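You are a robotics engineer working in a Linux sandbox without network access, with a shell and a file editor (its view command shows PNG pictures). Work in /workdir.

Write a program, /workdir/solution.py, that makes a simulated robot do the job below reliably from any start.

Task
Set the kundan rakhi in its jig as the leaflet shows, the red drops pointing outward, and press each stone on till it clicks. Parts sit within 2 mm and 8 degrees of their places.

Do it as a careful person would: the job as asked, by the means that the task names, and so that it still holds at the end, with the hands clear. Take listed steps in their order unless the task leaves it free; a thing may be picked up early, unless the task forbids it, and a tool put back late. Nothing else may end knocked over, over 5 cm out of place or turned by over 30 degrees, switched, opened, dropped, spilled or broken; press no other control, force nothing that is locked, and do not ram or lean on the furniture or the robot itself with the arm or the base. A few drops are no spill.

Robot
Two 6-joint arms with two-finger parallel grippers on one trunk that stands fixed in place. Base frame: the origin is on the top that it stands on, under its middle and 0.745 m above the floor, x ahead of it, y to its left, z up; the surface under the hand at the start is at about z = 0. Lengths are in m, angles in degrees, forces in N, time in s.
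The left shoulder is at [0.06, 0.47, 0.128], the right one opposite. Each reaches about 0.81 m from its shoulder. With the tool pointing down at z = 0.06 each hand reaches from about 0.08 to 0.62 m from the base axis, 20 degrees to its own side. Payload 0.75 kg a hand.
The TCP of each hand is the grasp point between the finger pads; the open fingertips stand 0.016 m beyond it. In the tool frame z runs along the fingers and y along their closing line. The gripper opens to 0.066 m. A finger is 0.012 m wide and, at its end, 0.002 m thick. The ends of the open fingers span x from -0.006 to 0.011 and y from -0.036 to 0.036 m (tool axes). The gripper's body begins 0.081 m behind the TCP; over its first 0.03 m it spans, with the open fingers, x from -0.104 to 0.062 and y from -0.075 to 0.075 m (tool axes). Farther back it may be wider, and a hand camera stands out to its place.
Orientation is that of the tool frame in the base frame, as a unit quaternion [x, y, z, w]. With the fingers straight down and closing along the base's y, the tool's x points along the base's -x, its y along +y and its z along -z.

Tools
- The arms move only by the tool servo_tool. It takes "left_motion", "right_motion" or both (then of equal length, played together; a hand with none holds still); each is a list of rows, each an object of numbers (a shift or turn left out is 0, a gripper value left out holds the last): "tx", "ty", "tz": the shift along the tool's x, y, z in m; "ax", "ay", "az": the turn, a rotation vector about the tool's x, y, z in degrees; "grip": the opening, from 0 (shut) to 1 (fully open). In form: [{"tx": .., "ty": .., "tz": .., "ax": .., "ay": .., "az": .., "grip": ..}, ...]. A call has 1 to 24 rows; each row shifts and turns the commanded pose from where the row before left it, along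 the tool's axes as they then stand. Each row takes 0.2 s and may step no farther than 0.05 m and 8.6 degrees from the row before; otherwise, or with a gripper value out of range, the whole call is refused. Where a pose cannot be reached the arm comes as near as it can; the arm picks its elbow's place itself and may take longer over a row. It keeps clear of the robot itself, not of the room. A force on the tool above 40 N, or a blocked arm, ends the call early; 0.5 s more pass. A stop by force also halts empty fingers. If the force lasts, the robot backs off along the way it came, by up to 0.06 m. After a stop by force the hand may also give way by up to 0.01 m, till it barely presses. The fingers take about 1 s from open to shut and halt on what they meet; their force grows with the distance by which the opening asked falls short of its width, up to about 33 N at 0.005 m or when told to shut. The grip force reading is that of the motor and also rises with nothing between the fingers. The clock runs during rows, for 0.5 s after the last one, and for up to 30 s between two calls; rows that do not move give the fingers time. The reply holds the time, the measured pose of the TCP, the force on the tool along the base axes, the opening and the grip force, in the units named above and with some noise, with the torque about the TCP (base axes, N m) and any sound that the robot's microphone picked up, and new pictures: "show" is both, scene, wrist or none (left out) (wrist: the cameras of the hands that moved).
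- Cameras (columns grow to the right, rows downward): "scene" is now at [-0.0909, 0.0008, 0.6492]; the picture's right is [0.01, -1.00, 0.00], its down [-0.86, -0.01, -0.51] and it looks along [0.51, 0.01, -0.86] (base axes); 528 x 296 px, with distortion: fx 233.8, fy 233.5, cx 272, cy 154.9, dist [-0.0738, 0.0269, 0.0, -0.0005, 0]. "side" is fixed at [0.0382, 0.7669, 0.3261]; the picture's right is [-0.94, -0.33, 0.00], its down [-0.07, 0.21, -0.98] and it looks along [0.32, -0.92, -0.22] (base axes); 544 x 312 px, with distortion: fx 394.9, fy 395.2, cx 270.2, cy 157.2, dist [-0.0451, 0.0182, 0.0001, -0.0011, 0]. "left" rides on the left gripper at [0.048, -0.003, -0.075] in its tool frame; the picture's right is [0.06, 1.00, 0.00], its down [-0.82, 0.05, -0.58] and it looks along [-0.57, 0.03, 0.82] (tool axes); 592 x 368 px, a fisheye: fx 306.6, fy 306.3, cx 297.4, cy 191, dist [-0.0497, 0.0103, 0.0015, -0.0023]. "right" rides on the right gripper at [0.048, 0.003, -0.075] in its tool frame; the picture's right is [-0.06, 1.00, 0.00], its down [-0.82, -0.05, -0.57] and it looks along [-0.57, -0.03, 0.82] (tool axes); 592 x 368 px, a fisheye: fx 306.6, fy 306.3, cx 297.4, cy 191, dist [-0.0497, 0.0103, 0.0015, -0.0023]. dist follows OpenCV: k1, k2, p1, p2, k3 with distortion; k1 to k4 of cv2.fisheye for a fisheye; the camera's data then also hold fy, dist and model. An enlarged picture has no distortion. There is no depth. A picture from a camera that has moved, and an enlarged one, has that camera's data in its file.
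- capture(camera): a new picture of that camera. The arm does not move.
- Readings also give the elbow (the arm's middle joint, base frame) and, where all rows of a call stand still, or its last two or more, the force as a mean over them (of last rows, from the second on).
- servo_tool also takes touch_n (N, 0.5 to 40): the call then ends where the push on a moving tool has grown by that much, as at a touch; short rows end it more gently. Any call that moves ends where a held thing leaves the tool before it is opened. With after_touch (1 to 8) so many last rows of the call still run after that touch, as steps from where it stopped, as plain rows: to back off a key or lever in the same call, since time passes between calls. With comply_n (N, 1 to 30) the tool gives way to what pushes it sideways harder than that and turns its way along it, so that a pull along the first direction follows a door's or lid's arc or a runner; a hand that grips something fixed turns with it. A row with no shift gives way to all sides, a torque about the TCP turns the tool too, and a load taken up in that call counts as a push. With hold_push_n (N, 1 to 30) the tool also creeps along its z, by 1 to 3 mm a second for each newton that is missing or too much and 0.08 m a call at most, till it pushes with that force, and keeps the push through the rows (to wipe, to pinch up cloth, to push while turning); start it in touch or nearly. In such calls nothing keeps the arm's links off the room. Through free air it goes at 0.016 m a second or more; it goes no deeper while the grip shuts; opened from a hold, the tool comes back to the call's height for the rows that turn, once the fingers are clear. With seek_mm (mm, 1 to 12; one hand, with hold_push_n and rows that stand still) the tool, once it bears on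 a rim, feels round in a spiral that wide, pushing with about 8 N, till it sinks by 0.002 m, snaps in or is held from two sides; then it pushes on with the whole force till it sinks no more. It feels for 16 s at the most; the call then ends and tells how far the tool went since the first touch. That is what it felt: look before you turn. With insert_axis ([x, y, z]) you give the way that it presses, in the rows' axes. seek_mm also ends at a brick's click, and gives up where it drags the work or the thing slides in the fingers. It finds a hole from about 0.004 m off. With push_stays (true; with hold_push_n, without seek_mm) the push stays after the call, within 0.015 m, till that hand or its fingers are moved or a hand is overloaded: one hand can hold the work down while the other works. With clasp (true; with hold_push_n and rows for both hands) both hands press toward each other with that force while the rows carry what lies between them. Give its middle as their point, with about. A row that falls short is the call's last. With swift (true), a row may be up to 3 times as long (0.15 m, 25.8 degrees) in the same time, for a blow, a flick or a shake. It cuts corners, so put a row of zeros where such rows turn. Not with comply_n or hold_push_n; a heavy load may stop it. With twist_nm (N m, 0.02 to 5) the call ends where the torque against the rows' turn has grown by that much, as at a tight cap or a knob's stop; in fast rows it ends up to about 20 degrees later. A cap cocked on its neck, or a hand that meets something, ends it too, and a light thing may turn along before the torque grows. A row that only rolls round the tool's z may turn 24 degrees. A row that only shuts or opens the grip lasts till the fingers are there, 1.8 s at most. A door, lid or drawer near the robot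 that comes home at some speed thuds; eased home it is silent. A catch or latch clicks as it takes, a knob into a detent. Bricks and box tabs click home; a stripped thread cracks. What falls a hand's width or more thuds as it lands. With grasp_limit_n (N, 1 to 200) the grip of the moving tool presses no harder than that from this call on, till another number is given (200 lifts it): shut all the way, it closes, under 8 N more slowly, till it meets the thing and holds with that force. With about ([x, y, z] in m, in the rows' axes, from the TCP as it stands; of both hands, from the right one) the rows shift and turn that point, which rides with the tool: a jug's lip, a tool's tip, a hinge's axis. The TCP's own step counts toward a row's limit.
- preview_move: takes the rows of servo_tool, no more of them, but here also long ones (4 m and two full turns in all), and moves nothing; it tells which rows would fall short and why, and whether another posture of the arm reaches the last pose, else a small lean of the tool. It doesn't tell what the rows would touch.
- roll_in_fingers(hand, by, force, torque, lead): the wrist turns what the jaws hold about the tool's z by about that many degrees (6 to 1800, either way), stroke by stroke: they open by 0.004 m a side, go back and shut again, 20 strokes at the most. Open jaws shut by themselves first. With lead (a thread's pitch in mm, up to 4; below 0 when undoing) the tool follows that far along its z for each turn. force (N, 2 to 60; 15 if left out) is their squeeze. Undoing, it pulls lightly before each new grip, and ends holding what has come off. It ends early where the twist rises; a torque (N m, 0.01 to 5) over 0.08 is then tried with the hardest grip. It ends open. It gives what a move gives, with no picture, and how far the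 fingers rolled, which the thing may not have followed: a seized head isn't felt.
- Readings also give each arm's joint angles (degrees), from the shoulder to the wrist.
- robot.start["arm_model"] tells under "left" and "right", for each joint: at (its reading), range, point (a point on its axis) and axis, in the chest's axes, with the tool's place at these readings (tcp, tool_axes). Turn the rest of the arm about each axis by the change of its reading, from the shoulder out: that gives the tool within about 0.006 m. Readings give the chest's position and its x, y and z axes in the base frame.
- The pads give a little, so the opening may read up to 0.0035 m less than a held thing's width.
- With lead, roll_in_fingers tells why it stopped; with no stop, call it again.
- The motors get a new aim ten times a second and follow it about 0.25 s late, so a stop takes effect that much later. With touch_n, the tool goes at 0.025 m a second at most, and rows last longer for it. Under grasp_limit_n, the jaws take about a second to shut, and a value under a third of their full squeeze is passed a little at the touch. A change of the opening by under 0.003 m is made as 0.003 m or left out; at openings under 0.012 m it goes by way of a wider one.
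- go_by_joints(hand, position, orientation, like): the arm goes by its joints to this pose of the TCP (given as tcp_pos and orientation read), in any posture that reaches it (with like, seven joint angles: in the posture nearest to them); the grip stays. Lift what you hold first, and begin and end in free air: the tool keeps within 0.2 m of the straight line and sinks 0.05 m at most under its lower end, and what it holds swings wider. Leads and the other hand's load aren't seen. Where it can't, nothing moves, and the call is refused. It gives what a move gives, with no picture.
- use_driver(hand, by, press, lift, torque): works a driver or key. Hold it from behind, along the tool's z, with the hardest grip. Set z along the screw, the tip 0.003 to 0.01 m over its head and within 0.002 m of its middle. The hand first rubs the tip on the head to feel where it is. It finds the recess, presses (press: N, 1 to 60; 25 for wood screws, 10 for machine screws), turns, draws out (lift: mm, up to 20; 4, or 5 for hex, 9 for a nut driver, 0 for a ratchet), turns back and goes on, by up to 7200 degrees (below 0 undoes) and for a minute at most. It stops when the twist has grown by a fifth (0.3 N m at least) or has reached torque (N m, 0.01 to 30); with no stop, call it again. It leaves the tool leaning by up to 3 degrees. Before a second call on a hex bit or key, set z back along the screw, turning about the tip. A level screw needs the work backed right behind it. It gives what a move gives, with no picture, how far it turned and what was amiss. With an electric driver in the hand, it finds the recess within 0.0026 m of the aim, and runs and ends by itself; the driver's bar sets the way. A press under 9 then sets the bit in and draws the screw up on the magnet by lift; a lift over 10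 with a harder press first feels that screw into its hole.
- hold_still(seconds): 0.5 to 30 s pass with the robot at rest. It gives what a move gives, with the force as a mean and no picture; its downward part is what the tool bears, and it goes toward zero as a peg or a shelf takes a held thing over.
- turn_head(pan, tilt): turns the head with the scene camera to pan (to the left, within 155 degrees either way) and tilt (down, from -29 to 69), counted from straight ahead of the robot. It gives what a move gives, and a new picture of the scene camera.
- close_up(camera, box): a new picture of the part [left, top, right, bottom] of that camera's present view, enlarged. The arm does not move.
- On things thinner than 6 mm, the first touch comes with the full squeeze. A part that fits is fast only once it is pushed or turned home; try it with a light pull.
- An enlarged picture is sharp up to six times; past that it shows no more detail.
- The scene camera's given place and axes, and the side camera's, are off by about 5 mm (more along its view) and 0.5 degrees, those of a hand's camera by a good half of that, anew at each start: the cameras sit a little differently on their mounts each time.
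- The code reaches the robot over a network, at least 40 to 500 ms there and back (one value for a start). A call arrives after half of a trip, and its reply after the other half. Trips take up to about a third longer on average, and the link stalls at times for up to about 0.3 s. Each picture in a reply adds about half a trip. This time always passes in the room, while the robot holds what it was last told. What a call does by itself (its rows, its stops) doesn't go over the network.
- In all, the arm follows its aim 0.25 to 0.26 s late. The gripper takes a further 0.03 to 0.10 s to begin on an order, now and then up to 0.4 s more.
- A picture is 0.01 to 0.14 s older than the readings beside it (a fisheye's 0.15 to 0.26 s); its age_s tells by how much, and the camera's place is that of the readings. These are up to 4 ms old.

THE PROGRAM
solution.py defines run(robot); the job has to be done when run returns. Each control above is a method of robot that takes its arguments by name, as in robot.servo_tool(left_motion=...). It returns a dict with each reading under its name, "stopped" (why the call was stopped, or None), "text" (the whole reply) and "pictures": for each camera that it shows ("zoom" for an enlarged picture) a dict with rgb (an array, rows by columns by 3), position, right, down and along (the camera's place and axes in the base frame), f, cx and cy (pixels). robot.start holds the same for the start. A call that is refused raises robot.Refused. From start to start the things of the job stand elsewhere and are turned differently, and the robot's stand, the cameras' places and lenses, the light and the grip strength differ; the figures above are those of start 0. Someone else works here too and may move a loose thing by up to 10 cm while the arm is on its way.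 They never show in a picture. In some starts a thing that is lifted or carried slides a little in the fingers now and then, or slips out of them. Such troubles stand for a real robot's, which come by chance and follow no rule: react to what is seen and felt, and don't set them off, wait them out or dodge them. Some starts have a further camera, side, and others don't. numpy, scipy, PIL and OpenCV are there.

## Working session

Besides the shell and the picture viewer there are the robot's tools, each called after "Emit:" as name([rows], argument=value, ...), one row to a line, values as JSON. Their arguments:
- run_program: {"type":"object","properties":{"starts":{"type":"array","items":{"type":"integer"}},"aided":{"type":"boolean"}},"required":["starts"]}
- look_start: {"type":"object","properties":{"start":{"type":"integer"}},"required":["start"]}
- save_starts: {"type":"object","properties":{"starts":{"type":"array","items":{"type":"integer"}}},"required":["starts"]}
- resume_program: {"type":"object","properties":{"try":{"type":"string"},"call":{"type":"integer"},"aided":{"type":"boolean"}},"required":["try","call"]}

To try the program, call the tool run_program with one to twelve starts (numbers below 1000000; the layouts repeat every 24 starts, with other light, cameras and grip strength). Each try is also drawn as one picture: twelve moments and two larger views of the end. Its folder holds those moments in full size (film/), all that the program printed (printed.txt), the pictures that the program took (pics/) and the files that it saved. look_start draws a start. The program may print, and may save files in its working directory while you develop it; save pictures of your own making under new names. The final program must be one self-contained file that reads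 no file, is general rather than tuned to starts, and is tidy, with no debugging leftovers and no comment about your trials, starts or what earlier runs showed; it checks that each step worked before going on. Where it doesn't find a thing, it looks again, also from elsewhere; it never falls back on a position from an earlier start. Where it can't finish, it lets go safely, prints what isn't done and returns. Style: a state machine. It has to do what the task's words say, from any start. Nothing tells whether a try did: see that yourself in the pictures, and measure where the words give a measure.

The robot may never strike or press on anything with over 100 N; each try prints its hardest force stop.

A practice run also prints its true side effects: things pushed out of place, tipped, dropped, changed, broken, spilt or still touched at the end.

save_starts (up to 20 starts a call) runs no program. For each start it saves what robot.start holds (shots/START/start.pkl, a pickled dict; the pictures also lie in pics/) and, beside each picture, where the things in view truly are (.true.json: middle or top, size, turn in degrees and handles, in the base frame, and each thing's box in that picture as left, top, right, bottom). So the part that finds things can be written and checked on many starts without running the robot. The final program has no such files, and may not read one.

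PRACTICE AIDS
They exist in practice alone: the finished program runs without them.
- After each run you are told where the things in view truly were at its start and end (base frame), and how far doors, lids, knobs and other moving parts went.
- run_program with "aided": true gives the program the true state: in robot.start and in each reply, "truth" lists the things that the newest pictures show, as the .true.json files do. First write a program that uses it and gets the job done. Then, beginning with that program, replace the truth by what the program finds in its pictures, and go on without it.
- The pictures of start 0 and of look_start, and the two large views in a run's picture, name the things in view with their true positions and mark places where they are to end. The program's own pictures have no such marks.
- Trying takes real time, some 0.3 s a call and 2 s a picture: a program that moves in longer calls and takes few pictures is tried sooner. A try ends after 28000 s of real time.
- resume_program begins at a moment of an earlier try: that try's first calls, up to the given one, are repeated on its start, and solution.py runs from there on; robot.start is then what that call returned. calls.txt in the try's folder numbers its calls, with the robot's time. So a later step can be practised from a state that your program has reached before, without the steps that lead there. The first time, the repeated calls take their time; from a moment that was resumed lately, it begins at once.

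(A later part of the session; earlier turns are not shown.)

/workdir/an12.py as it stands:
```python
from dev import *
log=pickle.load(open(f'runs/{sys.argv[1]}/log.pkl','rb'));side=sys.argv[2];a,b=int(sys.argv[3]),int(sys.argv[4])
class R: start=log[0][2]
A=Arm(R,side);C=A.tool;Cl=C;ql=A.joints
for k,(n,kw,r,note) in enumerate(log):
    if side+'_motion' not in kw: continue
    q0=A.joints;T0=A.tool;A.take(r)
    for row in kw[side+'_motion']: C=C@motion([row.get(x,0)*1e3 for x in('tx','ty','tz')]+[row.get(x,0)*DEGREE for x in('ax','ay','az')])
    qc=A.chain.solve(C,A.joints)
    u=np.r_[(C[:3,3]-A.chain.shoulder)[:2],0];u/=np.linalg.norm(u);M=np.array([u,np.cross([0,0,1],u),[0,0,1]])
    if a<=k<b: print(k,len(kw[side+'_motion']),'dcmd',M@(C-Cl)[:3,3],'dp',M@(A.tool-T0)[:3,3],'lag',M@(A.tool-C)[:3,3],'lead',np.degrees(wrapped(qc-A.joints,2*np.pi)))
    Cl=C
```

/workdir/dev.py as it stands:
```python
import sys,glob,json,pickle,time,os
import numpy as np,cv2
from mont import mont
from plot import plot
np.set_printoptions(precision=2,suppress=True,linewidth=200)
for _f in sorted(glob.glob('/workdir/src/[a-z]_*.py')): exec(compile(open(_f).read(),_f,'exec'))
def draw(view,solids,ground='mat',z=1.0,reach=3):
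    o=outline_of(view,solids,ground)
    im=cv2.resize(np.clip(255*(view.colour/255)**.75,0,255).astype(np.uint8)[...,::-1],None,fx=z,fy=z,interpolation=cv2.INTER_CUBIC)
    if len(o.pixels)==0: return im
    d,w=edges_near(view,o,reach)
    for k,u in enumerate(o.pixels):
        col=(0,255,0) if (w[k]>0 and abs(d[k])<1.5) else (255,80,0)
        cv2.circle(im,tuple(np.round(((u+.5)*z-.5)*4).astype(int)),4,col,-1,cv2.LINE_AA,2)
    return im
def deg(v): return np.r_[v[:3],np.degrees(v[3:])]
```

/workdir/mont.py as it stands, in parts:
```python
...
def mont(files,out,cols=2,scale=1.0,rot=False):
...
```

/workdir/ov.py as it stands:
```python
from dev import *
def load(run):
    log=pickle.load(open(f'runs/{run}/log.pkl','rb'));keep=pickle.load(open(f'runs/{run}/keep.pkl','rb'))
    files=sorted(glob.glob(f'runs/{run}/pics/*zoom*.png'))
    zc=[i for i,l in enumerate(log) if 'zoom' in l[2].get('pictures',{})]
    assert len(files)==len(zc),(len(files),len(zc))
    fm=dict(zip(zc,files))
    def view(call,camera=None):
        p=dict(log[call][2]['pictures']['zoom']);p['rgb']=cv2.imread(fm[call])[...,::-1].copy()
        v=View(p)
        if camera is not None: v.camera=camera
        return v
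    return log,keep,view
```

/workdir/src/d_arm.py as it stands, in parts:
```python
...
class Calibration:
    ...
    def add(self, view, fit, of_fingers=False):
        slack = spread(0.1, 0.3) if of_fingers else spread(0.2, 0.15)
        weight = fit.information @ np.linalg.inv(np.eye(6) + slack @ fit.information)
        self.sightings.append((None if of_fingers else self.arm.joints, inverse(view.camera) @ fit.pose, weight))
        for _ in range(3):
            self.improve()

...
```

Emit:
run_program(starts=[4,13,8,1])

```text
start 4: the program ran to its end; ended at 960 s after 741 calls; force stops 0; side effects: none; picture: runs/024_start4/film.png
truly, at the start (base frame, m): crystal border middle [0.335, -0.005, 0.023], turned -90.0 degrees; ball chain border middle [0.253, 0.07, 0.023], turned -90.0 degrees; ruby border middle [0.335, 0.07, 0.023], turned -90.0 degrees; centre tile middle [0.265, -0.003, 0.022], turned -90.0 degrees; drop stone middle [0.358, -0.245, 0.024], turned 0.0 degrees; drop stone middle [0.358, -0.325, 0.024], turned 0.0 degrees; drop stone middle [0.314, -0.285, 0.024], turned 0.0 degrees; drop stone middle [0.27, -0.365, 0.024], turned 0.0 degrees; round stone middle [0.355, -0.285, 0.024], turned -90.0 degrees; round stone middle [0.311, -0.365, 0.024], turned -90.0 degrees; round stone middle [0.267, -0.245, 0.024], turned -90.0 degrees; round stone middle [0.267, -0.325, 0.024], turned -90.0 degrees; round stone middle [0.311, -0.325, 0.024], turned -90.0 degrees; rakhi tie middle [0.208, -0.237, 0.014]; rakhi backing middle [0.248, -0.135, 0.034], turned -90.0 degrees; orange t-shirt middle [0.271, 0.304, 0.032], its own corners (two of the hem, then the upper outer ends) [[0.192, 0.3, 0.001], [0.264, 0.308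, 0.001], [0.32, 0.206, 0.001], [0.216, 0.381, 0.001]], the middle of its top edge [0.355, 0.282, 0.005], 20% lying open
truly, at the end (base frame, m): crystal border middle [0.249, -0.134, 0.03], turned -133.0 degrees; ball chain border middle [0.249, -0.134, 0.033], turned 137.0 degrees; ruby border middle [0.249, -0.134, 0.036], turned -133.0 degrees; centre tile middle [0.249, -0.134, 0.038], turned -133.0 degrees; drop stone middle [0.228, -0.157, 0.031], turned -133.0 degrees; drop stone middle [0.27, -0.111, 0.031], turned 48.0 degrees; drop stone middle [0.226, -0.113, 0.031], turned 137.0 degrees; drop stone middle [0.271, -0.155, 0.031], turned -43.0 degrees; round stone middle [0.212, -0.135, 0.031], turned -88.0 degrees; round stone middle [0.25, -0.171, 0.031], turned -43.0 degrees; round stone middle [0.286, -0.133, 0.031], turned -133.0 degrees; round stone middle [0.247, -0.097, 0.031], turned -43.0 degrees; round stone middle [0.249, -0.134, 0.044], turned -88.0 degrees; orange t-shirt middle [0.271, 0.304, 0.032], its own corners (two of the hem, then the upper outer ends) [[0.192, 0.3, 0.001], [0.264, 0.308, 0.001], [0.32, 0.206, 0.001], [0.216, 0.381, 0.001]], the middle of its top edge [0.355, 0.282, 0.005], 20% lying open; rakhi tie middle [0.209, -0.236, 0.014]; rakhi backing middle [0.249, -0.134, 0.034], turned -88.0 degrees
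Step 2: the ball chain border does not go over its step
Step 2: the ball chain border does not go over its step
Step 2: the ball chain border does not go over its step
Step 2: the ball chain border does not go over its step
Step 2: the ball chain border is not between the fingers

start 13: the program ran to its end; ended at 715 s after 550 calls; force stops 0; side effects: none; picture: runs/024_start13/film.png
truly, at the start (base frame, m): crystal border middle [0.435, -0.005, 0.023], turned -90.0 degrees; ball chain border middle [0.353, 0.07, 0.023], turned -90.0 degrees; ruby border middle [0.435, 0.07, 0.023], turned -90.0 degrees; centre tile middle [0.365, -0.003, 0.022], turned -90.0 degrees; drop stone middle [0.458, -0.245, 0.024], turned 0.0 degrees; drop stone middle [0.458, -0.325, 0.024], turned 0.0 degrees; drop stone middle [0.414, -0.285, 0.024], turned 0.0 degrees; drop stone middle [0.37, -0.365, 0.024], turned 0.0 degrees; round stone middle [0.455, -0.285, 0.024], turned -90.0 degrees; round stone middle [0.411, -0.365, 0.024], turned -90.0 degrees; round stone middle [0.367, -0.245, 0.024], turned -90.0 degrees; round stone middle [0.367, -0.325, 0.024], turned -90.0 degrees; round stone middle [0.411, -0.325, 0.024], turned -90.0 degrees; rakhi tie middle [0.305, -0.031, 0.014]; rakhi backing middle [0.348, -0.135, 0.034], turned -90.0 degrees; rakhi board middle [0.373, -0.135, 0.014], turned -90.0 degrees
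truly, at the end (base frame, m): crystal border middle [0.348, -0.136, 0.03], turned -133.0 degrees; ball chain border middle [0.348, -0.136, 0.033], turned -133.0 degrees; ruby border middle [0.348, -0.136, 0.036], turned 47.0 degrees; centre tile middle [0.348, -0.136, 0.038], turned -131.0 degrees; drop stone middle [0.327, -0.158, 0.031], turned -135.0 degrees; drop stone middle [0.371, -0.157, 0.031], turned -43.0 degrees; drop stone middle [0.326, -0.115, 0.031], turned 137.0 degrees; drop stone middle [0.369, -0.113, 0.031], turned 48.0 degrees; round stone middle [0.311, -0.137, 0.031], turned -89.0 degrees; round stone middle [0.349, -0.173, 0.031], turned 2.0 degrees; round stone middle [0.385, -0.135, 0.031], turned -132.0 degrees; round stone middle [0.347, -0.099, 0.031], turned -42.0 degrees; round stone middle [0.348, -0.136, 0.044], turned -88.0 degrees; orange t-shirt middle [0.371, 0.304, 0.032], its own corners (two of the hem, then the upper outer ends) [[0.292, 0.3, 0.001], [0.364, 0.308, 0.001], [0.42, 0.206, 0.001], [0.316, 0.381, 0.001]], the middle of its top edge [0.455, 0.282, 0.005], 20% lying open; rakhi tie middle [0.308, -0.238, 0.014]; rakhi backing middle [0.348, -0.136, 0.034], turned -88.0 degrees

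start 8: the program ran to its end; ended at 556 s after 488 calls; force stops 0; side effects: none; picture: runs/024_start8/film.png
truly, at the start (base frame, m): crystal border middle [0.435, -0.005, 0.023], turned -90.0 degrees; ball chain border middle [0.353, 0.07, 0.023], turned -90.0 degrees; ruby border middle [0.435, 0.07, 0.023], turned -90.0 degrees; centre tile middle [0.365, -0.003, 0.022], turned -90.0 degrees; drop stone middle [0.458, -0.325, 0.024], turned 0.0 degrees; drop stone middle [0.414, -0.285, 0.024], turned 0.0 degrees; drop stone middle [0.37, -0.365, 0.024], turned 0.0 degrees; round stone middle [0.455, -0.285, 0.024], turned -90.0 degrees; round stone middle [0.411, -0.365, 0.024], turned -90.0 degrees; round stone middle [0.367, -0.245, 0.024], turned -90.0 degrees; round stone middle [0.367, -0.325, 0.024], turned -90.0 degrees; round stone middle [0.411, -0.325, 0.024], turned -90.0 degrees; orange t-shirt middle [0.371, 0.305, 0.032], its own corners (two of the hem, then the upper outer ends) [[0.292, 0.3, 0.001], [0.364, 0.308, 0.001], [0.42, 0.206, 0.001], [0.316, 0.381, 0.001]], the middle of its top edge [0.455, 0.282, 0.005], 20% lying open; rakhi tie middle [0.308, -0.237, 0.014]; rakhi backing middle [0.348, -0.135, 0.034], turned -90.0 degrees; rakhi board middle [0.373, -0.135, 0.014], turned -90.0 degrees
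truly, at the end (base frame, m): crystal border middle [0.348, -0.136, 0.03], turned -135.0 degrees; ball chain border middle [0.348, -0.136, 0.033], turned -135.0 degrees; ruby border middle [0.348, -0.135, 0.036], turned 45.0 degrees; centre tile middle [0.348, -0.135, 0.038], turned -135.0 degrees; drop stone middle [0.326, -0.157, 0.031], turned -135.0 degrees; drop stone middle [0.37, -0.157, 0.031], turned -45.0 degrees; drop stone middle [0.326, -0.114, 0.031], turned 135.0 degrees; drop stone middle [0.37, -0.114, 0.031], turned 46.0 degrees; round stone middle [0.311, -0.136, 0.031], turned -89.0 degrees; round stone middle [0.348, -0.098, 0.031], turned 0.0 degrees; round stone middle [0.385, -0.135, 0.031], turned -134.0 degrees; round stone middle [0.348, -0.173, 0.031], turned -45.0 degrees; round stone middle [0.348, -0.136, 0.044], turned -90.0 degrees; orange t-shirt middle [0.371, 0.305, 0.032], its own corners (two of the hem, then the upper outer ends) [[0.292, 0.3, 0.001], [0.364, 0.308, 0.001], [0.42, 0.206, 0.001], [0.316, 0.381, 0.001]], the middle of its top edge [0.455, 0.282, 0.005], 20% lying open; rakhi tie middle [0.308, -0.238, 0.014]; rakhi backing middle [0.348, -0.136, 0.034], turned -90.0 degrees

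start 1: the program ran to its end; ended at 721 s after 555 calls; force stops 0; side effects: none; picture: runs/024_start1/film.png
truly, at the start (base frame, m): crystal border middle [0.385, 0.145, 0.023], turned -90.0 degrees; ball chain border middle [0.303, 0.22, 0.023], turned -90.0 degrees; ruby border middle [0.385, 0.22, 0.023], turned -90.0 degrees; centre tile middle [0.315, 0.147, 0.022], turned -90.0 degrees; drop stone middle [0.408, -0.095, 0.024], turned 0.0 degrees; drop stone middle [0.408, -0.175, 0.024], turned 0.0 degrees; drop stone middle [0.364, -0.135, 0.024], turned 0.0 degrees; drop stone middle [0.32, -0.215, 0.024], turned 0.0 degrees; round stone middle [0.405, -0.135, 0.024], turned -90.0 degrees; round stone middle [0.361, -0.215, 0.024], turned -90.0 degrees; round stone middle [0.317, -0.095, 0.024], turned -90.0 degrees; round stone middle [0.317, -0.175, 0.024], turned -90.0 degrees; round stone middle [0.361, -0.175, 0.024], turned -90.0 degrees; rakhi backing middle [0.298, 0.015, 0.034], turned -90.0 degrees; rakhi tie middle [0.255, 0.119, 0.014]; rakhi board middle [0.323, 0.015, 0.014], turned -90.0 degrees
truly, at the end (base frame, m): crystal border middle [0.311, 0.007, 0.04], turned -81.0 degrees; ball chain border middle [0.298, 0.014, 0.033], turned -48.0 degrees; ruby border middle [0.298, 0.015, 0.036], turned -138.0 degrees; centre tile middle [0.298, 0.014, 0.038], turned -48.0 degrees; drop stone middle [0.277, 0.037, 0.031], turned 135.0 degrees; drop stone middle [0.321, 0.035, 0.031], turned 43.0 degrees; drop stone middle [0.275, -0.006, 0.031], turned -137.0 degrees; drop stone middle [0.319, -0.008, 0.031], turned -47.0 degrees; round stone middle [0.261, 0.016, 0.031], turned -93.0 degrees; round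 stone middle [0.299, 0.052, 0.031], turned -47.0 degrees; round stone middle [0.296, -0.023, 0.031], turned -47.0 degrees; round stone middle [0.335, 0.013, 0.031], turned 45.0 degrees; round stone middle [0.298, 0.014, 0.044], turned -93.0 degrees; orange t-shirt middle [0.321, 0.454, 0.032], its own corners (two of the hem, then the upper outer ends) [[0.242, 0.45, 0.001], [0.314, 0.458, 0.001], [0.37, 0.356, 0.001], [0.266, 0.531, 0.001]], the middle of its top edge [0.405, 0.432, 0.005], 20% lying open; rakhi tie middle [0.257, 0.118, 0.014]
```

```bash
cd /workdir && sed -n '/locate 0/,/choose 4/p' runs/024_start1/notes.txt; grep -c . runs/024_start1/notes.txt
```

```text
[36 75s] locate 0 crystal border
[38 79s]    locate [ 1.7   1.58 -0.38 -0.33 -0.25  0.01] 0.88 646
[38 79s] take 0 crystal border
[40 81s]    take/correct_part [ 0.05 -0.04 -0.06 -0.36 -0.38  0.  ] 0.81 911
[44 86s]   settled 1 [-2.63 -2.96 -0.28] [-0.78 -0.18 -0.35] 480
[45 86s]    take/correct_part [-0.01 -0.15  0.05 -0.27 -0.35  0.  ] 0.79 842
[46 88s]    width -1.4 sunk 0.6
[46 88s] bring 0 crystal border
[49 93s]    bring/held [-0.    0.16  0.02 -0.2   0.03 -0.27] 0.77 769
[50 93s]    bring/backing [-0.18 -0.01 -0.02  0.09  0.25  0.04] 0.97 232
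[56 100s]   settled 1 [-1.78  0.56  1.06] [-0.47  0.29  0.21] 542
[57 100s]    bring/held [ 0.02 -0.11 -0.01 -0.17 -0.08 -0.15] 0.81 816
[57 100s]    hover [-0.12  0.46  5.71 -0.32 -0.29 -0.28]
[57 100s] lower 0 crystal border
[57 100s]      creep [-0.38  0.23  4.22] -0.9
[58 101s]      creep [-0.27  0.22  4.25] 1.5
[59 102s]      creep [ 0.75 -0.66  4.2 ] 2.2
[60 103s]      creep [ 1.72 -1.34  3.76] 3.4
[61 104s]      creep [ 0.57  0.15 -0.54] 2.0
[61 104s]    lowered [ 0.51 -0.29  0.97 -0.69 -0.2  -0.09] 2.0
[61 104s] release 0 crystal border
[64 109s] inspect 0 crystal border
[65 109s]    inspect/seated/backing [ 0.1   0.32  0.27  0.13  0.21 -0.24] 0.93 293
[66 109s]    inspect/seated [ 0.34  0.11 -0.11 -0.42 -0.02  0.01] 0.69 727
[66 109s]    SEATED [0.36 0.01]
[66 109s] choose 1 ball chain border
[66 109s]   plan left 0.0 1.4 [300.03 219.08  20.26] tilt 0
[66 109s] locate 1 ball chain border
[68 114s]    locate [-0.82  0.97 -0.34  0.36 -0.    0.27] 0.89 250
[68 114s] take 1 ball chain border
[70 116s]    take/correct_part [ 0.24  0.01 -0.29 -0.13  0.1  -0.12] 0.75 363
[73 120s]   settled 1 [-1.32  0.22 -0.99] [-0.35 -0.32  0.34] 366
[74 120s]    take/correct_part [-0.3  -0.13  0.   -0.31  0.18 -0.03] 0.74 355
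[75 122s]    width -1.2 sunk -0.1
[75 122s] bring 1 ball chain border
[78 126s]    bring/held [-0.52  0.02  0.39  0.69 -0.12  0.17] 0.74 225
[79 126s]    bring/backing [-0.16  0.04 -0.17  0.08  0.28 -0.02] 0.94 245
[84 134s]   settled 1.3 [ 0.33  1.83 -2.9 ] [0.7  0.03 0.96] 529
[85 134s]    bring/held [-0.1  -0.28 -0.59 -1.16  0.27 -0.15] 0.66 220
[85 134s]    hover [ 0.39 -0.59  6.17 -1.2   0.05 -0.09]
[85 134s] lower 1 ball chain border
[85 134s]      creep [ 0.72 -0.15  4.67] 1.1
[86 135s]      creep [-0.84  0.39  2.88] 1.6
[87 136s]      creep [-0.08 -0.36  2.94] 1.4
[88 137s]      creep [-0.35 -0.05  1.03] 1.9
[89 138s]      creep [-0.35 -0.05  1.03] 1.6
[90 138s]      creep [-0.27 -0.42  1.02] 1.6
[91 139s]      creep [-0.07 -0.42  0.52] 3.4
[91 139s]    lowered [-0.35 -0.24  2.02 -1.52  0.14 -0.02] 3.4
[91 139s] release 1 ball chain border
[94 144s] inspect 1 ball chain border
[95 144s]    inspect/seated/backing [ 0.21 -0.04  0.24  0.16  0.24  0.02] 0.92 307
[96 144s]    inspect/seated [-0.43  0.24  0.07 -0.07  0.01  0.15] 0.49 129
[96 144s]    SEATED [0.47 0.15]
[96 144s] choose 2 ruby border
[96 144s]   plan left 0.0 2.4 [380.96 218.88  20.33] tilt 0
[96 144s] locate 2 ruby border
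[98 149s]    locate [ 0.08  1.44 -0.9   0.08 -0.15  0.22] 0.74 324
[98 149s] take 2 ruby border
[100 150s]    take/correct_part [ 0.42 -0.21 -0.01 -0.04 -0.06 -0.09] 0.75 681
[103 154s]   settled 1 [-0.08  0.46 -0.92] [ 0.26 -0.15 -0.02] 424
[104 154s]    take/correct_part [-0.1   0.03 -0.28  0.11 -0.13  0.05] 0.72 640
[105 157s]    width -1.4 sunk 0.6
[105 157s] bring 2 ruby border
[108 161s]    bring/held [ 0.02 -0.06  0.53  0.18  0.12  0.11] 0.73 499
[109 161s]    bring/backing [-0.08  0.03 -0.11  0.09  0.25  0.04] 0.96 246
[112 166s]   settled 1 [ 0.39  0.57 -1.8 ] [-0.13  0.46 -0.18] 531
[113 166s]    bring/held [ 0.01 -0.34  0.04 -0.53  0.02 -0.21] 0.78 596
[113 166s]    hover [-0.43 -0.11  5.34 -0.11  0.1   0.13]
[113 166s] lower 2 ruby border
[113 166s]      creep [-0.36  0.21  3.84] 0.4
[114 167s]      creep [-0.36  0.5   2.47] 0.3
[115 168s]      creep [-0.22  0.2   2.36] 0.6
[116 169s]      creep [-0.22  0.19  2.76] -1.8
[117 170s]      creep [-0.02  0.19  3.35] 1.0
[118 171s]      creep [ 0.29 -0.68  3.33] 2.5
[119 172s]      creep [ 0.55 -1.32  2.6 ] 2.9
[120 172s]      creep [ 0.05 -0.61  0.1 ] 4.3
[120 172s]    lowered [ 0.46 -0.4   1.6  -0.22 -0.45  0.23] 4.3
[120 172s] release 2 ruby border
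[123 178s] inspect 2 ruby border
[124 178s]    inspect/seated/backing [-0.22 -0.33 -0.24  0.15  0.24  0.04] 0.93 286
[125 178s]    inspect/seated [-0.29  0.05 -0.09 -0.02 -0.03  0.11] 0.73 518
[125 178s]    SEATED [0.29 0.11]
[125 178s] choose 3 centre tile
[125 178s]   plan left 0.0 1.6 [312.54 146.47  19.99] tilt 0
[125 178s] locate 3 centre tile
[127 182s]    locate [-1.02  0.4  -0.18 -0.23  0.15  0.05] 0.93 390
[127 182s] take 3 centre tile
[129 184s]    take/correct_part [ 0.11  0.06 -0.17 -0.31  0.2   0.03] 0.8 646
[134 190s]   settled 1 [-1.28  0.74  0.11] [-0.16 -0.08 -0.47] 427
[135 190s]    take/correct_part [-0.   -0.18 -0.13 -0.28  0.    0.03] 0.85 688
[136 192s]    width -0.8 sunk 0.8
[136 192s] bring 3 centre tile
[139 197s]    bring/held [ 0.02  0.22  0.32 -0.33  0.21 -0.  ] 0.89 563
[140 197s]    bring/backing [-0.08  0.04  0.33  0.15  0.28  0.02] 0.93 217
[143 201s]   settled 1 [ 0.93  1.61 -1.13] [-0.51 -0.14  0.16] 534
[144 201s]    bring/held [ 0.03  0.23 -0.17  0.04 -0.03 -0.17] 0.88 501
[144 201s]    hover [-0.44  0.55  8.52 -0.01 -0.5   0.04]
[144 201s] lower 3 centre tile
[144 201s]      creep [-0.66  0.05  7.02] 0.2
[145 202s]      creep [-0.34 -0.39  6.8 ] -0.1
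[146 203s]      creep [-0.77  0.43  4.42] 1.0
[147 204s]      creep [-0.41 -0.01  4.18] -0.2
[148 205s]      creep [-0.22 -0.54  3.98] 1.6
[149 206s]      creep [ 0.02 -0.95  3.97] 2.0
[150 207s]      creep [ 0.13 -0.28  1.25] 2.5
[151 208s]      creep [ 0.13 -0.17  0.75] 0.8
[152 208s]      creep [ 0.03 -0.07  0.15] 2.5
[152 208s]    lowered [-0.03 -0.06  1.65 -0.57 -0.39  0.13] 2.5
[152 208s] release 3 centre tile
[155 213s] inspect 3 centre tile
[156 213s]    inspect/seated/backing [-0.03 -0.21 -0.12  0.26  0.31 -0.02] 0.87 274
[157 213s]    inspect/seated [-0.29  0.03 -0.58 -0.18  0.03  0.04] 0.96 554
[157 213s]    SEATED [0.32 0.04]
[157 213s] choose 4 white stone
451
```

View /workdir/runs/024_start1/film.png

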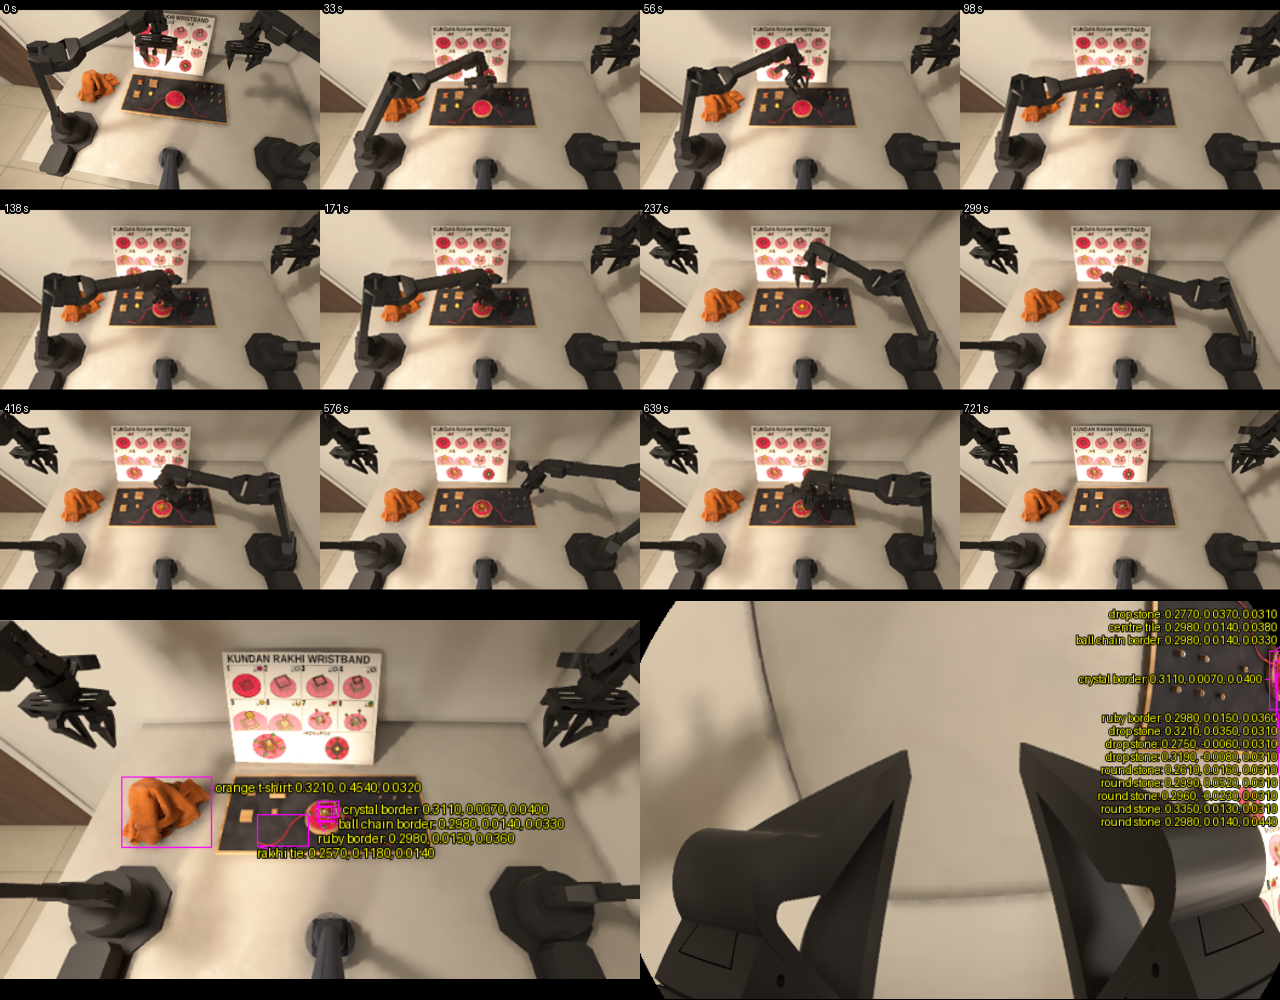

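```bash
cd /workdir && cat > v3.py <<'E'
from ov import *
import sys
run=sys.argv[1];a,b=int(sys.argv[2]),int(sys.argv[3]);tag=sys.argv[4] if len(sys.argv)>4 else 'backing'
log,keep,view=load(run);ims=[];seen=set()
for k in keep:
    if tag not in k['tag'] or not a<=k['call']<=b or k['call'] in seen: continue
    seen.add(k['call'])
    v=view(k['call']);im=np.clip(255*(v.colour/255)**.75,0,255).astype(np.uint8)[...,::-1]
    im=cv2.resize(im,(330,330),interpolation=cv2.INTER_AREA)
    cv2.putText(im,f"{k['call']} s{k['step']} {k['tag'][:7]} {k['support']:.2f}",(3,15),0,.5,(255,255,255),2);ims.append(im)
mont(ims,'pics/v3.png',4)
E
python3 v3.py 024_start1 280 600
```

```text
(no output)
```

View /workdir/pics/v3.png

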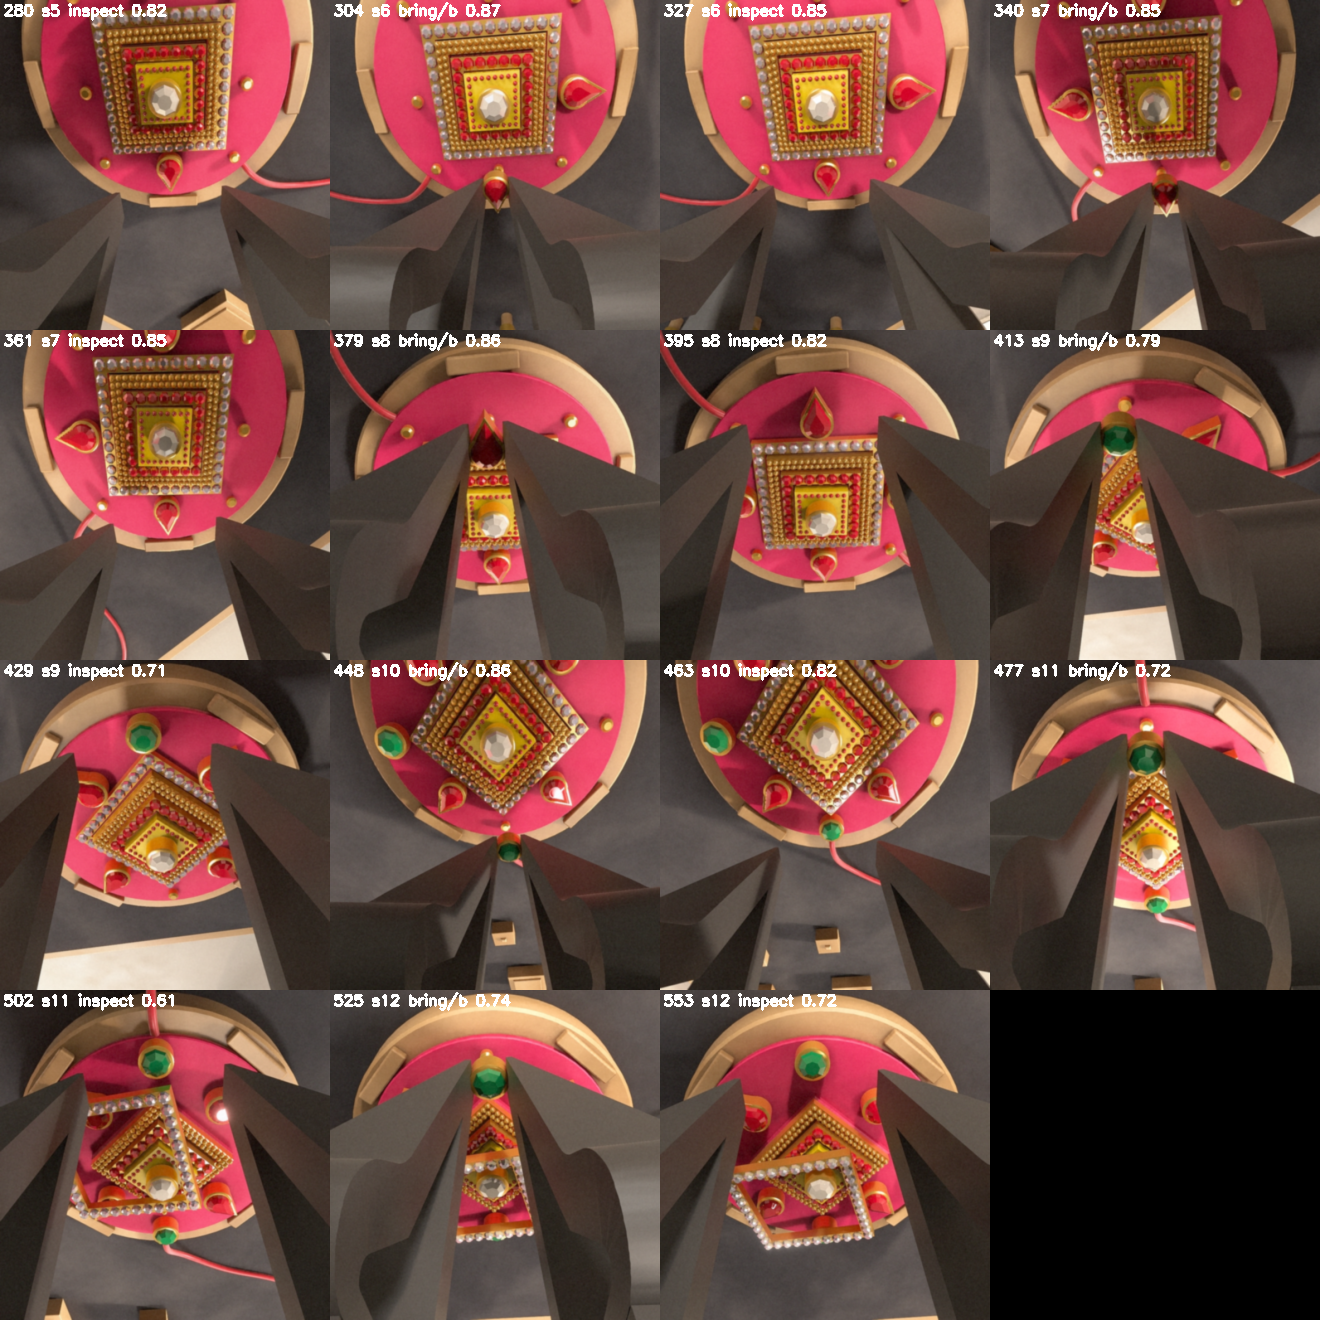

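```bash
cd /workdir && sed -n '/choose 11/,/choose 12/p' runs/024_start1/notes.txt; python3 an12.py 024_start1 right 478 502; python3 - <<'E'
from ov import *
log,keep,view=load('024_start1');ims=[]
for k in keep:
    if 460<=k['call']<=503 and ('held' in k['tag'] or 'seated' in k['tag']):
        v=view(k['call']);im=np.clip(255*(v.colour/255)**.75,0,255).astype(np.uint8)[...,::-1]
        im=cv2.resize(im,(450,450),interpolation=cv2.INTER_AREA)
        cv2.putText(im,f"{k['call']} s{k['step']} {k['tag']} {k['support']:.2f}",(3,15),0,.5,(255,255,255),2);ims.append(im)
mont(ims,'pics/v3.png',3)
E
```

```text
[464 610s] choose 11 green stone
[464 610s]   plan right 0.0 0.7 [316.64 -99.89  18.32] tilt 0
[464 610s] locate 11 green stone
[466 614s]    locate [-3.2  -0.06 -0.13 -0.28  0.24  4.38] 0.87 136
[466 614s] take 11 green stone
[468 616s]    take/correct_part [-0.16 -0.15  0.15  0.    0.18 -0.27] 0.84 245
[471 620s]   settled 1 [0.86 0.04 0.44] [-0.57 -0.52  0.47] 465
[472 620s]    take/correct_part [ 0.15 -0.08  0.24  0.02  0.23 -0.38] 0.82 268
[473 622s]    width -1.2 sunk 0.7
[473 622s] bring 11 green stone
[476 627s]    bring/held [-0.49 -0.27  0.4  -0.38 -0.48 -0.5 ] 0.69 132
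[477 627s]    bring/backing [-0.21  0.71 -0.75  0.17  0.12 -0.02] 0.72 136
[485 637s]   settled 1.3 [1.99 0.05 2.36] [ 0.54 -0.09  0.39] 517
[486 637s]    bring/held [-0.18  0.33  0.05  0.31  0.53  0.67] 0.68 145
[486 637s]    hover [ 0.18 -0.07  6.44  0.1   0.21  0.75]
[486 637s] press 11 green stone
[486 637s]      creep [0.19 0.04 5.44] 3.1
[487 639s]      creep [0.68 0.29 4.67] 4.4
[488 640s]      creep [1.04 0.54 3.94] 7.0
[489 640s]      creep [1.34 1.02 3.6 ] 12.2
[490 641s]      creep [1.37 1.18 2.79] 12.0
[491 642s]      creep [1.29 1.11 2.58] 13.3
[492 643s]      creep [ 0.54 -0.32  0.25] 11.2
[492 643s]    lowered [ 0.2  -0.59  1.26  0.34 -0.73  0.62] 11.2
[493 644s]      push 1 [ 0.04 -0.06  0.07] 7.9
[494 645s]      push 4 [ 0.08 -0.08 -0.01] 9.9
[495 646s]      push 7 [ 0.08  0.02 -0.21] 13.9
[496 648s]      push 10 [ 0.08  0.02 -0.41] 18.0
[497 649s]   heard snap
[497 649s]      push 13 [-0.28  0.11 -1.42] 18.2
[498 650s]      eased [-0.21 -0.13 -1.07] 0.9
[498 650s] release 11 green stone
[501 654s] inspect 11 green stone
[502 654s]    inspect/seated/backing [0.01 0.45 0.16 0.14 0.19 0.98] 0.61 221
[503 654s]    inspect/seated [-0.2  -0.02  0.07  0.04 -0.06 -0.11] 0.6 139
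[503 654s]    SEATED [0.18 0.11]
[503 654s] choose 12 green stone
478 6 dcmd [ 2.82  0.14 -4.86] dp [ 1.34  1.57 -8.1 ] lag [ 1.23  0.19 -0.07] lead [-0.21 -0.12  0.2   0.5   0.12 -0.34]
479 1 dcmd [-0.12 -0.68 -2.76] dp [ 0.67  0.   -0.5 ] lag [2.02 0.87 2.19] lead [-0.28  0.05  0.36  0.47  0.06 -0.41]
480 1 dcmd [-0.6  -0.7  -2.41] dp [-1.42 -1.84 -2.7 ] lag [ 1.2  -0.26  1.89] lead [-0.2  -0.01  0.41  0.63 -0.23 -0.39]
481 1 dcmd [ 0.4   0.51 -0.7 ] dp [-0.22  0.22 -1.  ] lag [ 0.58 -0.55  1.59] lead [-0.16  0.02  0.3   0.59 -0.26 -0.33]
482 1 dcmd [ 0.58  0.36 -0.06] dp [-0.09  0.18 -1.9 ] lag [-0.09 -0.73 -0.25] lead [-0.12 -0.04  0.04  0.54 -0.05 -0.27]
483 6 dcmd [ 0.59 -0.33  7.58] dp [ 3.22  0.06 10.3 ] lag [ 2.54 -0.34  2.47] lead [-0.1  -0.1   0.68  0.35 -0.19 -0.21]
484 1 dcmd [-1.59  0.19 -3.9 ] dp [-0.8  -0.18 -3.3 ] lag [ 3.32 -0.71  3.07] lead [-0.07 -0.14  0.86  0.39 -0.23 -0.21]
485 1 dcmd [-1.06  0.29 -3.29] dp [-1.39 -0.14 -4.7 ] lag [ 3.   -1.14  1.66] lead [-0.01 -0.24  0.75  0.35 -0.14 -0.13]
487 1 dcmd [-0.08  0.1  -1.95] dp [ 0.31  0.05 -0.5 ] lag [ 3.39 -1.19  3.11] lead [-0.02 -0.14  0.88  0.39 -0.25 -0.16]
488 1 dcmd [-0.37  0.31 -1.95] dp [ 0.36 -0.27 -0.7 ] lag [ 4.11 -1.77  4.36] lead [ 0.07 -0.1   1.05  0.32 -0.32 -0.22]
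489 1 dcmd [-0.62  0.45 -1.95] dp [ 0.49 -0.09 -0.3 ] lag [ 5.22 -2.31  6.01] lead [ 0.15 -0.04  1.26  0.28 -0.34 -0.14]
490 1 dcmd [-0.98  0.48 -1.95] dp [ 0.09  0.04 -0.8 ] lag [ 6.29 -2.75  7.16] lead [ 0.16 -0.02  1.46  0.36 -0.34 -0.16]
491 1 dcmd [-1.08  0.46 -1.81] dp [-0.13  0.04 -0.2 ] lag [ 7.24 -3.17  8.77] lead [ 0.19 -0.01  1.78  0.4  -0.56 -0.16]
492 1 dcmd [-1.02  0.43 -1.68] dp [-1.65 -0.04 -2.3 ] lag [ 6.6  -3.65  8.15] lead [ 0.27  0.25  1.18  0.35  0.03 -0.05]
493 2 dcmd [ 2.73 -2.84  3.91] dp [-0.05  0.09 -0.  ] lag [ 3.84 -0.68  4.24] lead [-0.06  0.03  0.79  0.34 -0.09 -0.15]
494 2 dcmd [-2.13  0.03 -5.15] dp [ 0.  -0.  -0.1] lag [ 5.98 -0.71  9.3 ] lead [-0.1   0.43  1.1   0.46 -0.11 -0.24]
495 2 dcmd [-2.19  0.04 -5.12] dp [ 0.09  0.05 -0.2 ] lag [ 8.26 -0.7  14.21] lead [-0.11  0.83  1.39  0.46 -0.08 -0.24]
496 2 dcmd [-2.24  0.04 -5.08] dp [ 0.  -0.  -0.2] lag [10.5  -0.74 19.1 ] lead [-0.1   1.24  1.65  0.45 -0.05 -0.07]
497 2 dcmd [-2.3   0.04 -5.05] dp [-0.05  0.31 -1.  ] lag [12.75 -0.47 23.14] lead [-0.08  1.56  1.91  0.29  0.    0.17]
498 2 dcmd [11.09 -0.18 26.16] dp [-0.18 -0.09  0.3 ] lag [ 1.49 -0.37 -2.71] lead [-0.16 -0.63  0.58  0.55 -0.17 -0.32]
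499 4 dcmd [0. 0. 0.] dp [-0.31 -0.05 -0.  ] lag [ 1.17 -0.41 -2.71] lead [-0.09 -0.62  0.56  0.38 -0.24 -0.04]
500 3 dcmd [ 3.72  0.41 35.09] dp [ 0.23 -1.12 20.6 ] lag [ -2.32  -1.95 -17.2 ] lead [ 0.09 -1.7  -0.4   0.34  0.35 -0.11]
501 4 dcmd [0. 0. 0.] dp [-0.    0.45  0.4 ] lag [ -2.32  -1.5  -16.8 ] lead [ 0.09 -1.64 -0.42  0.23  0.35 -0.25]
```

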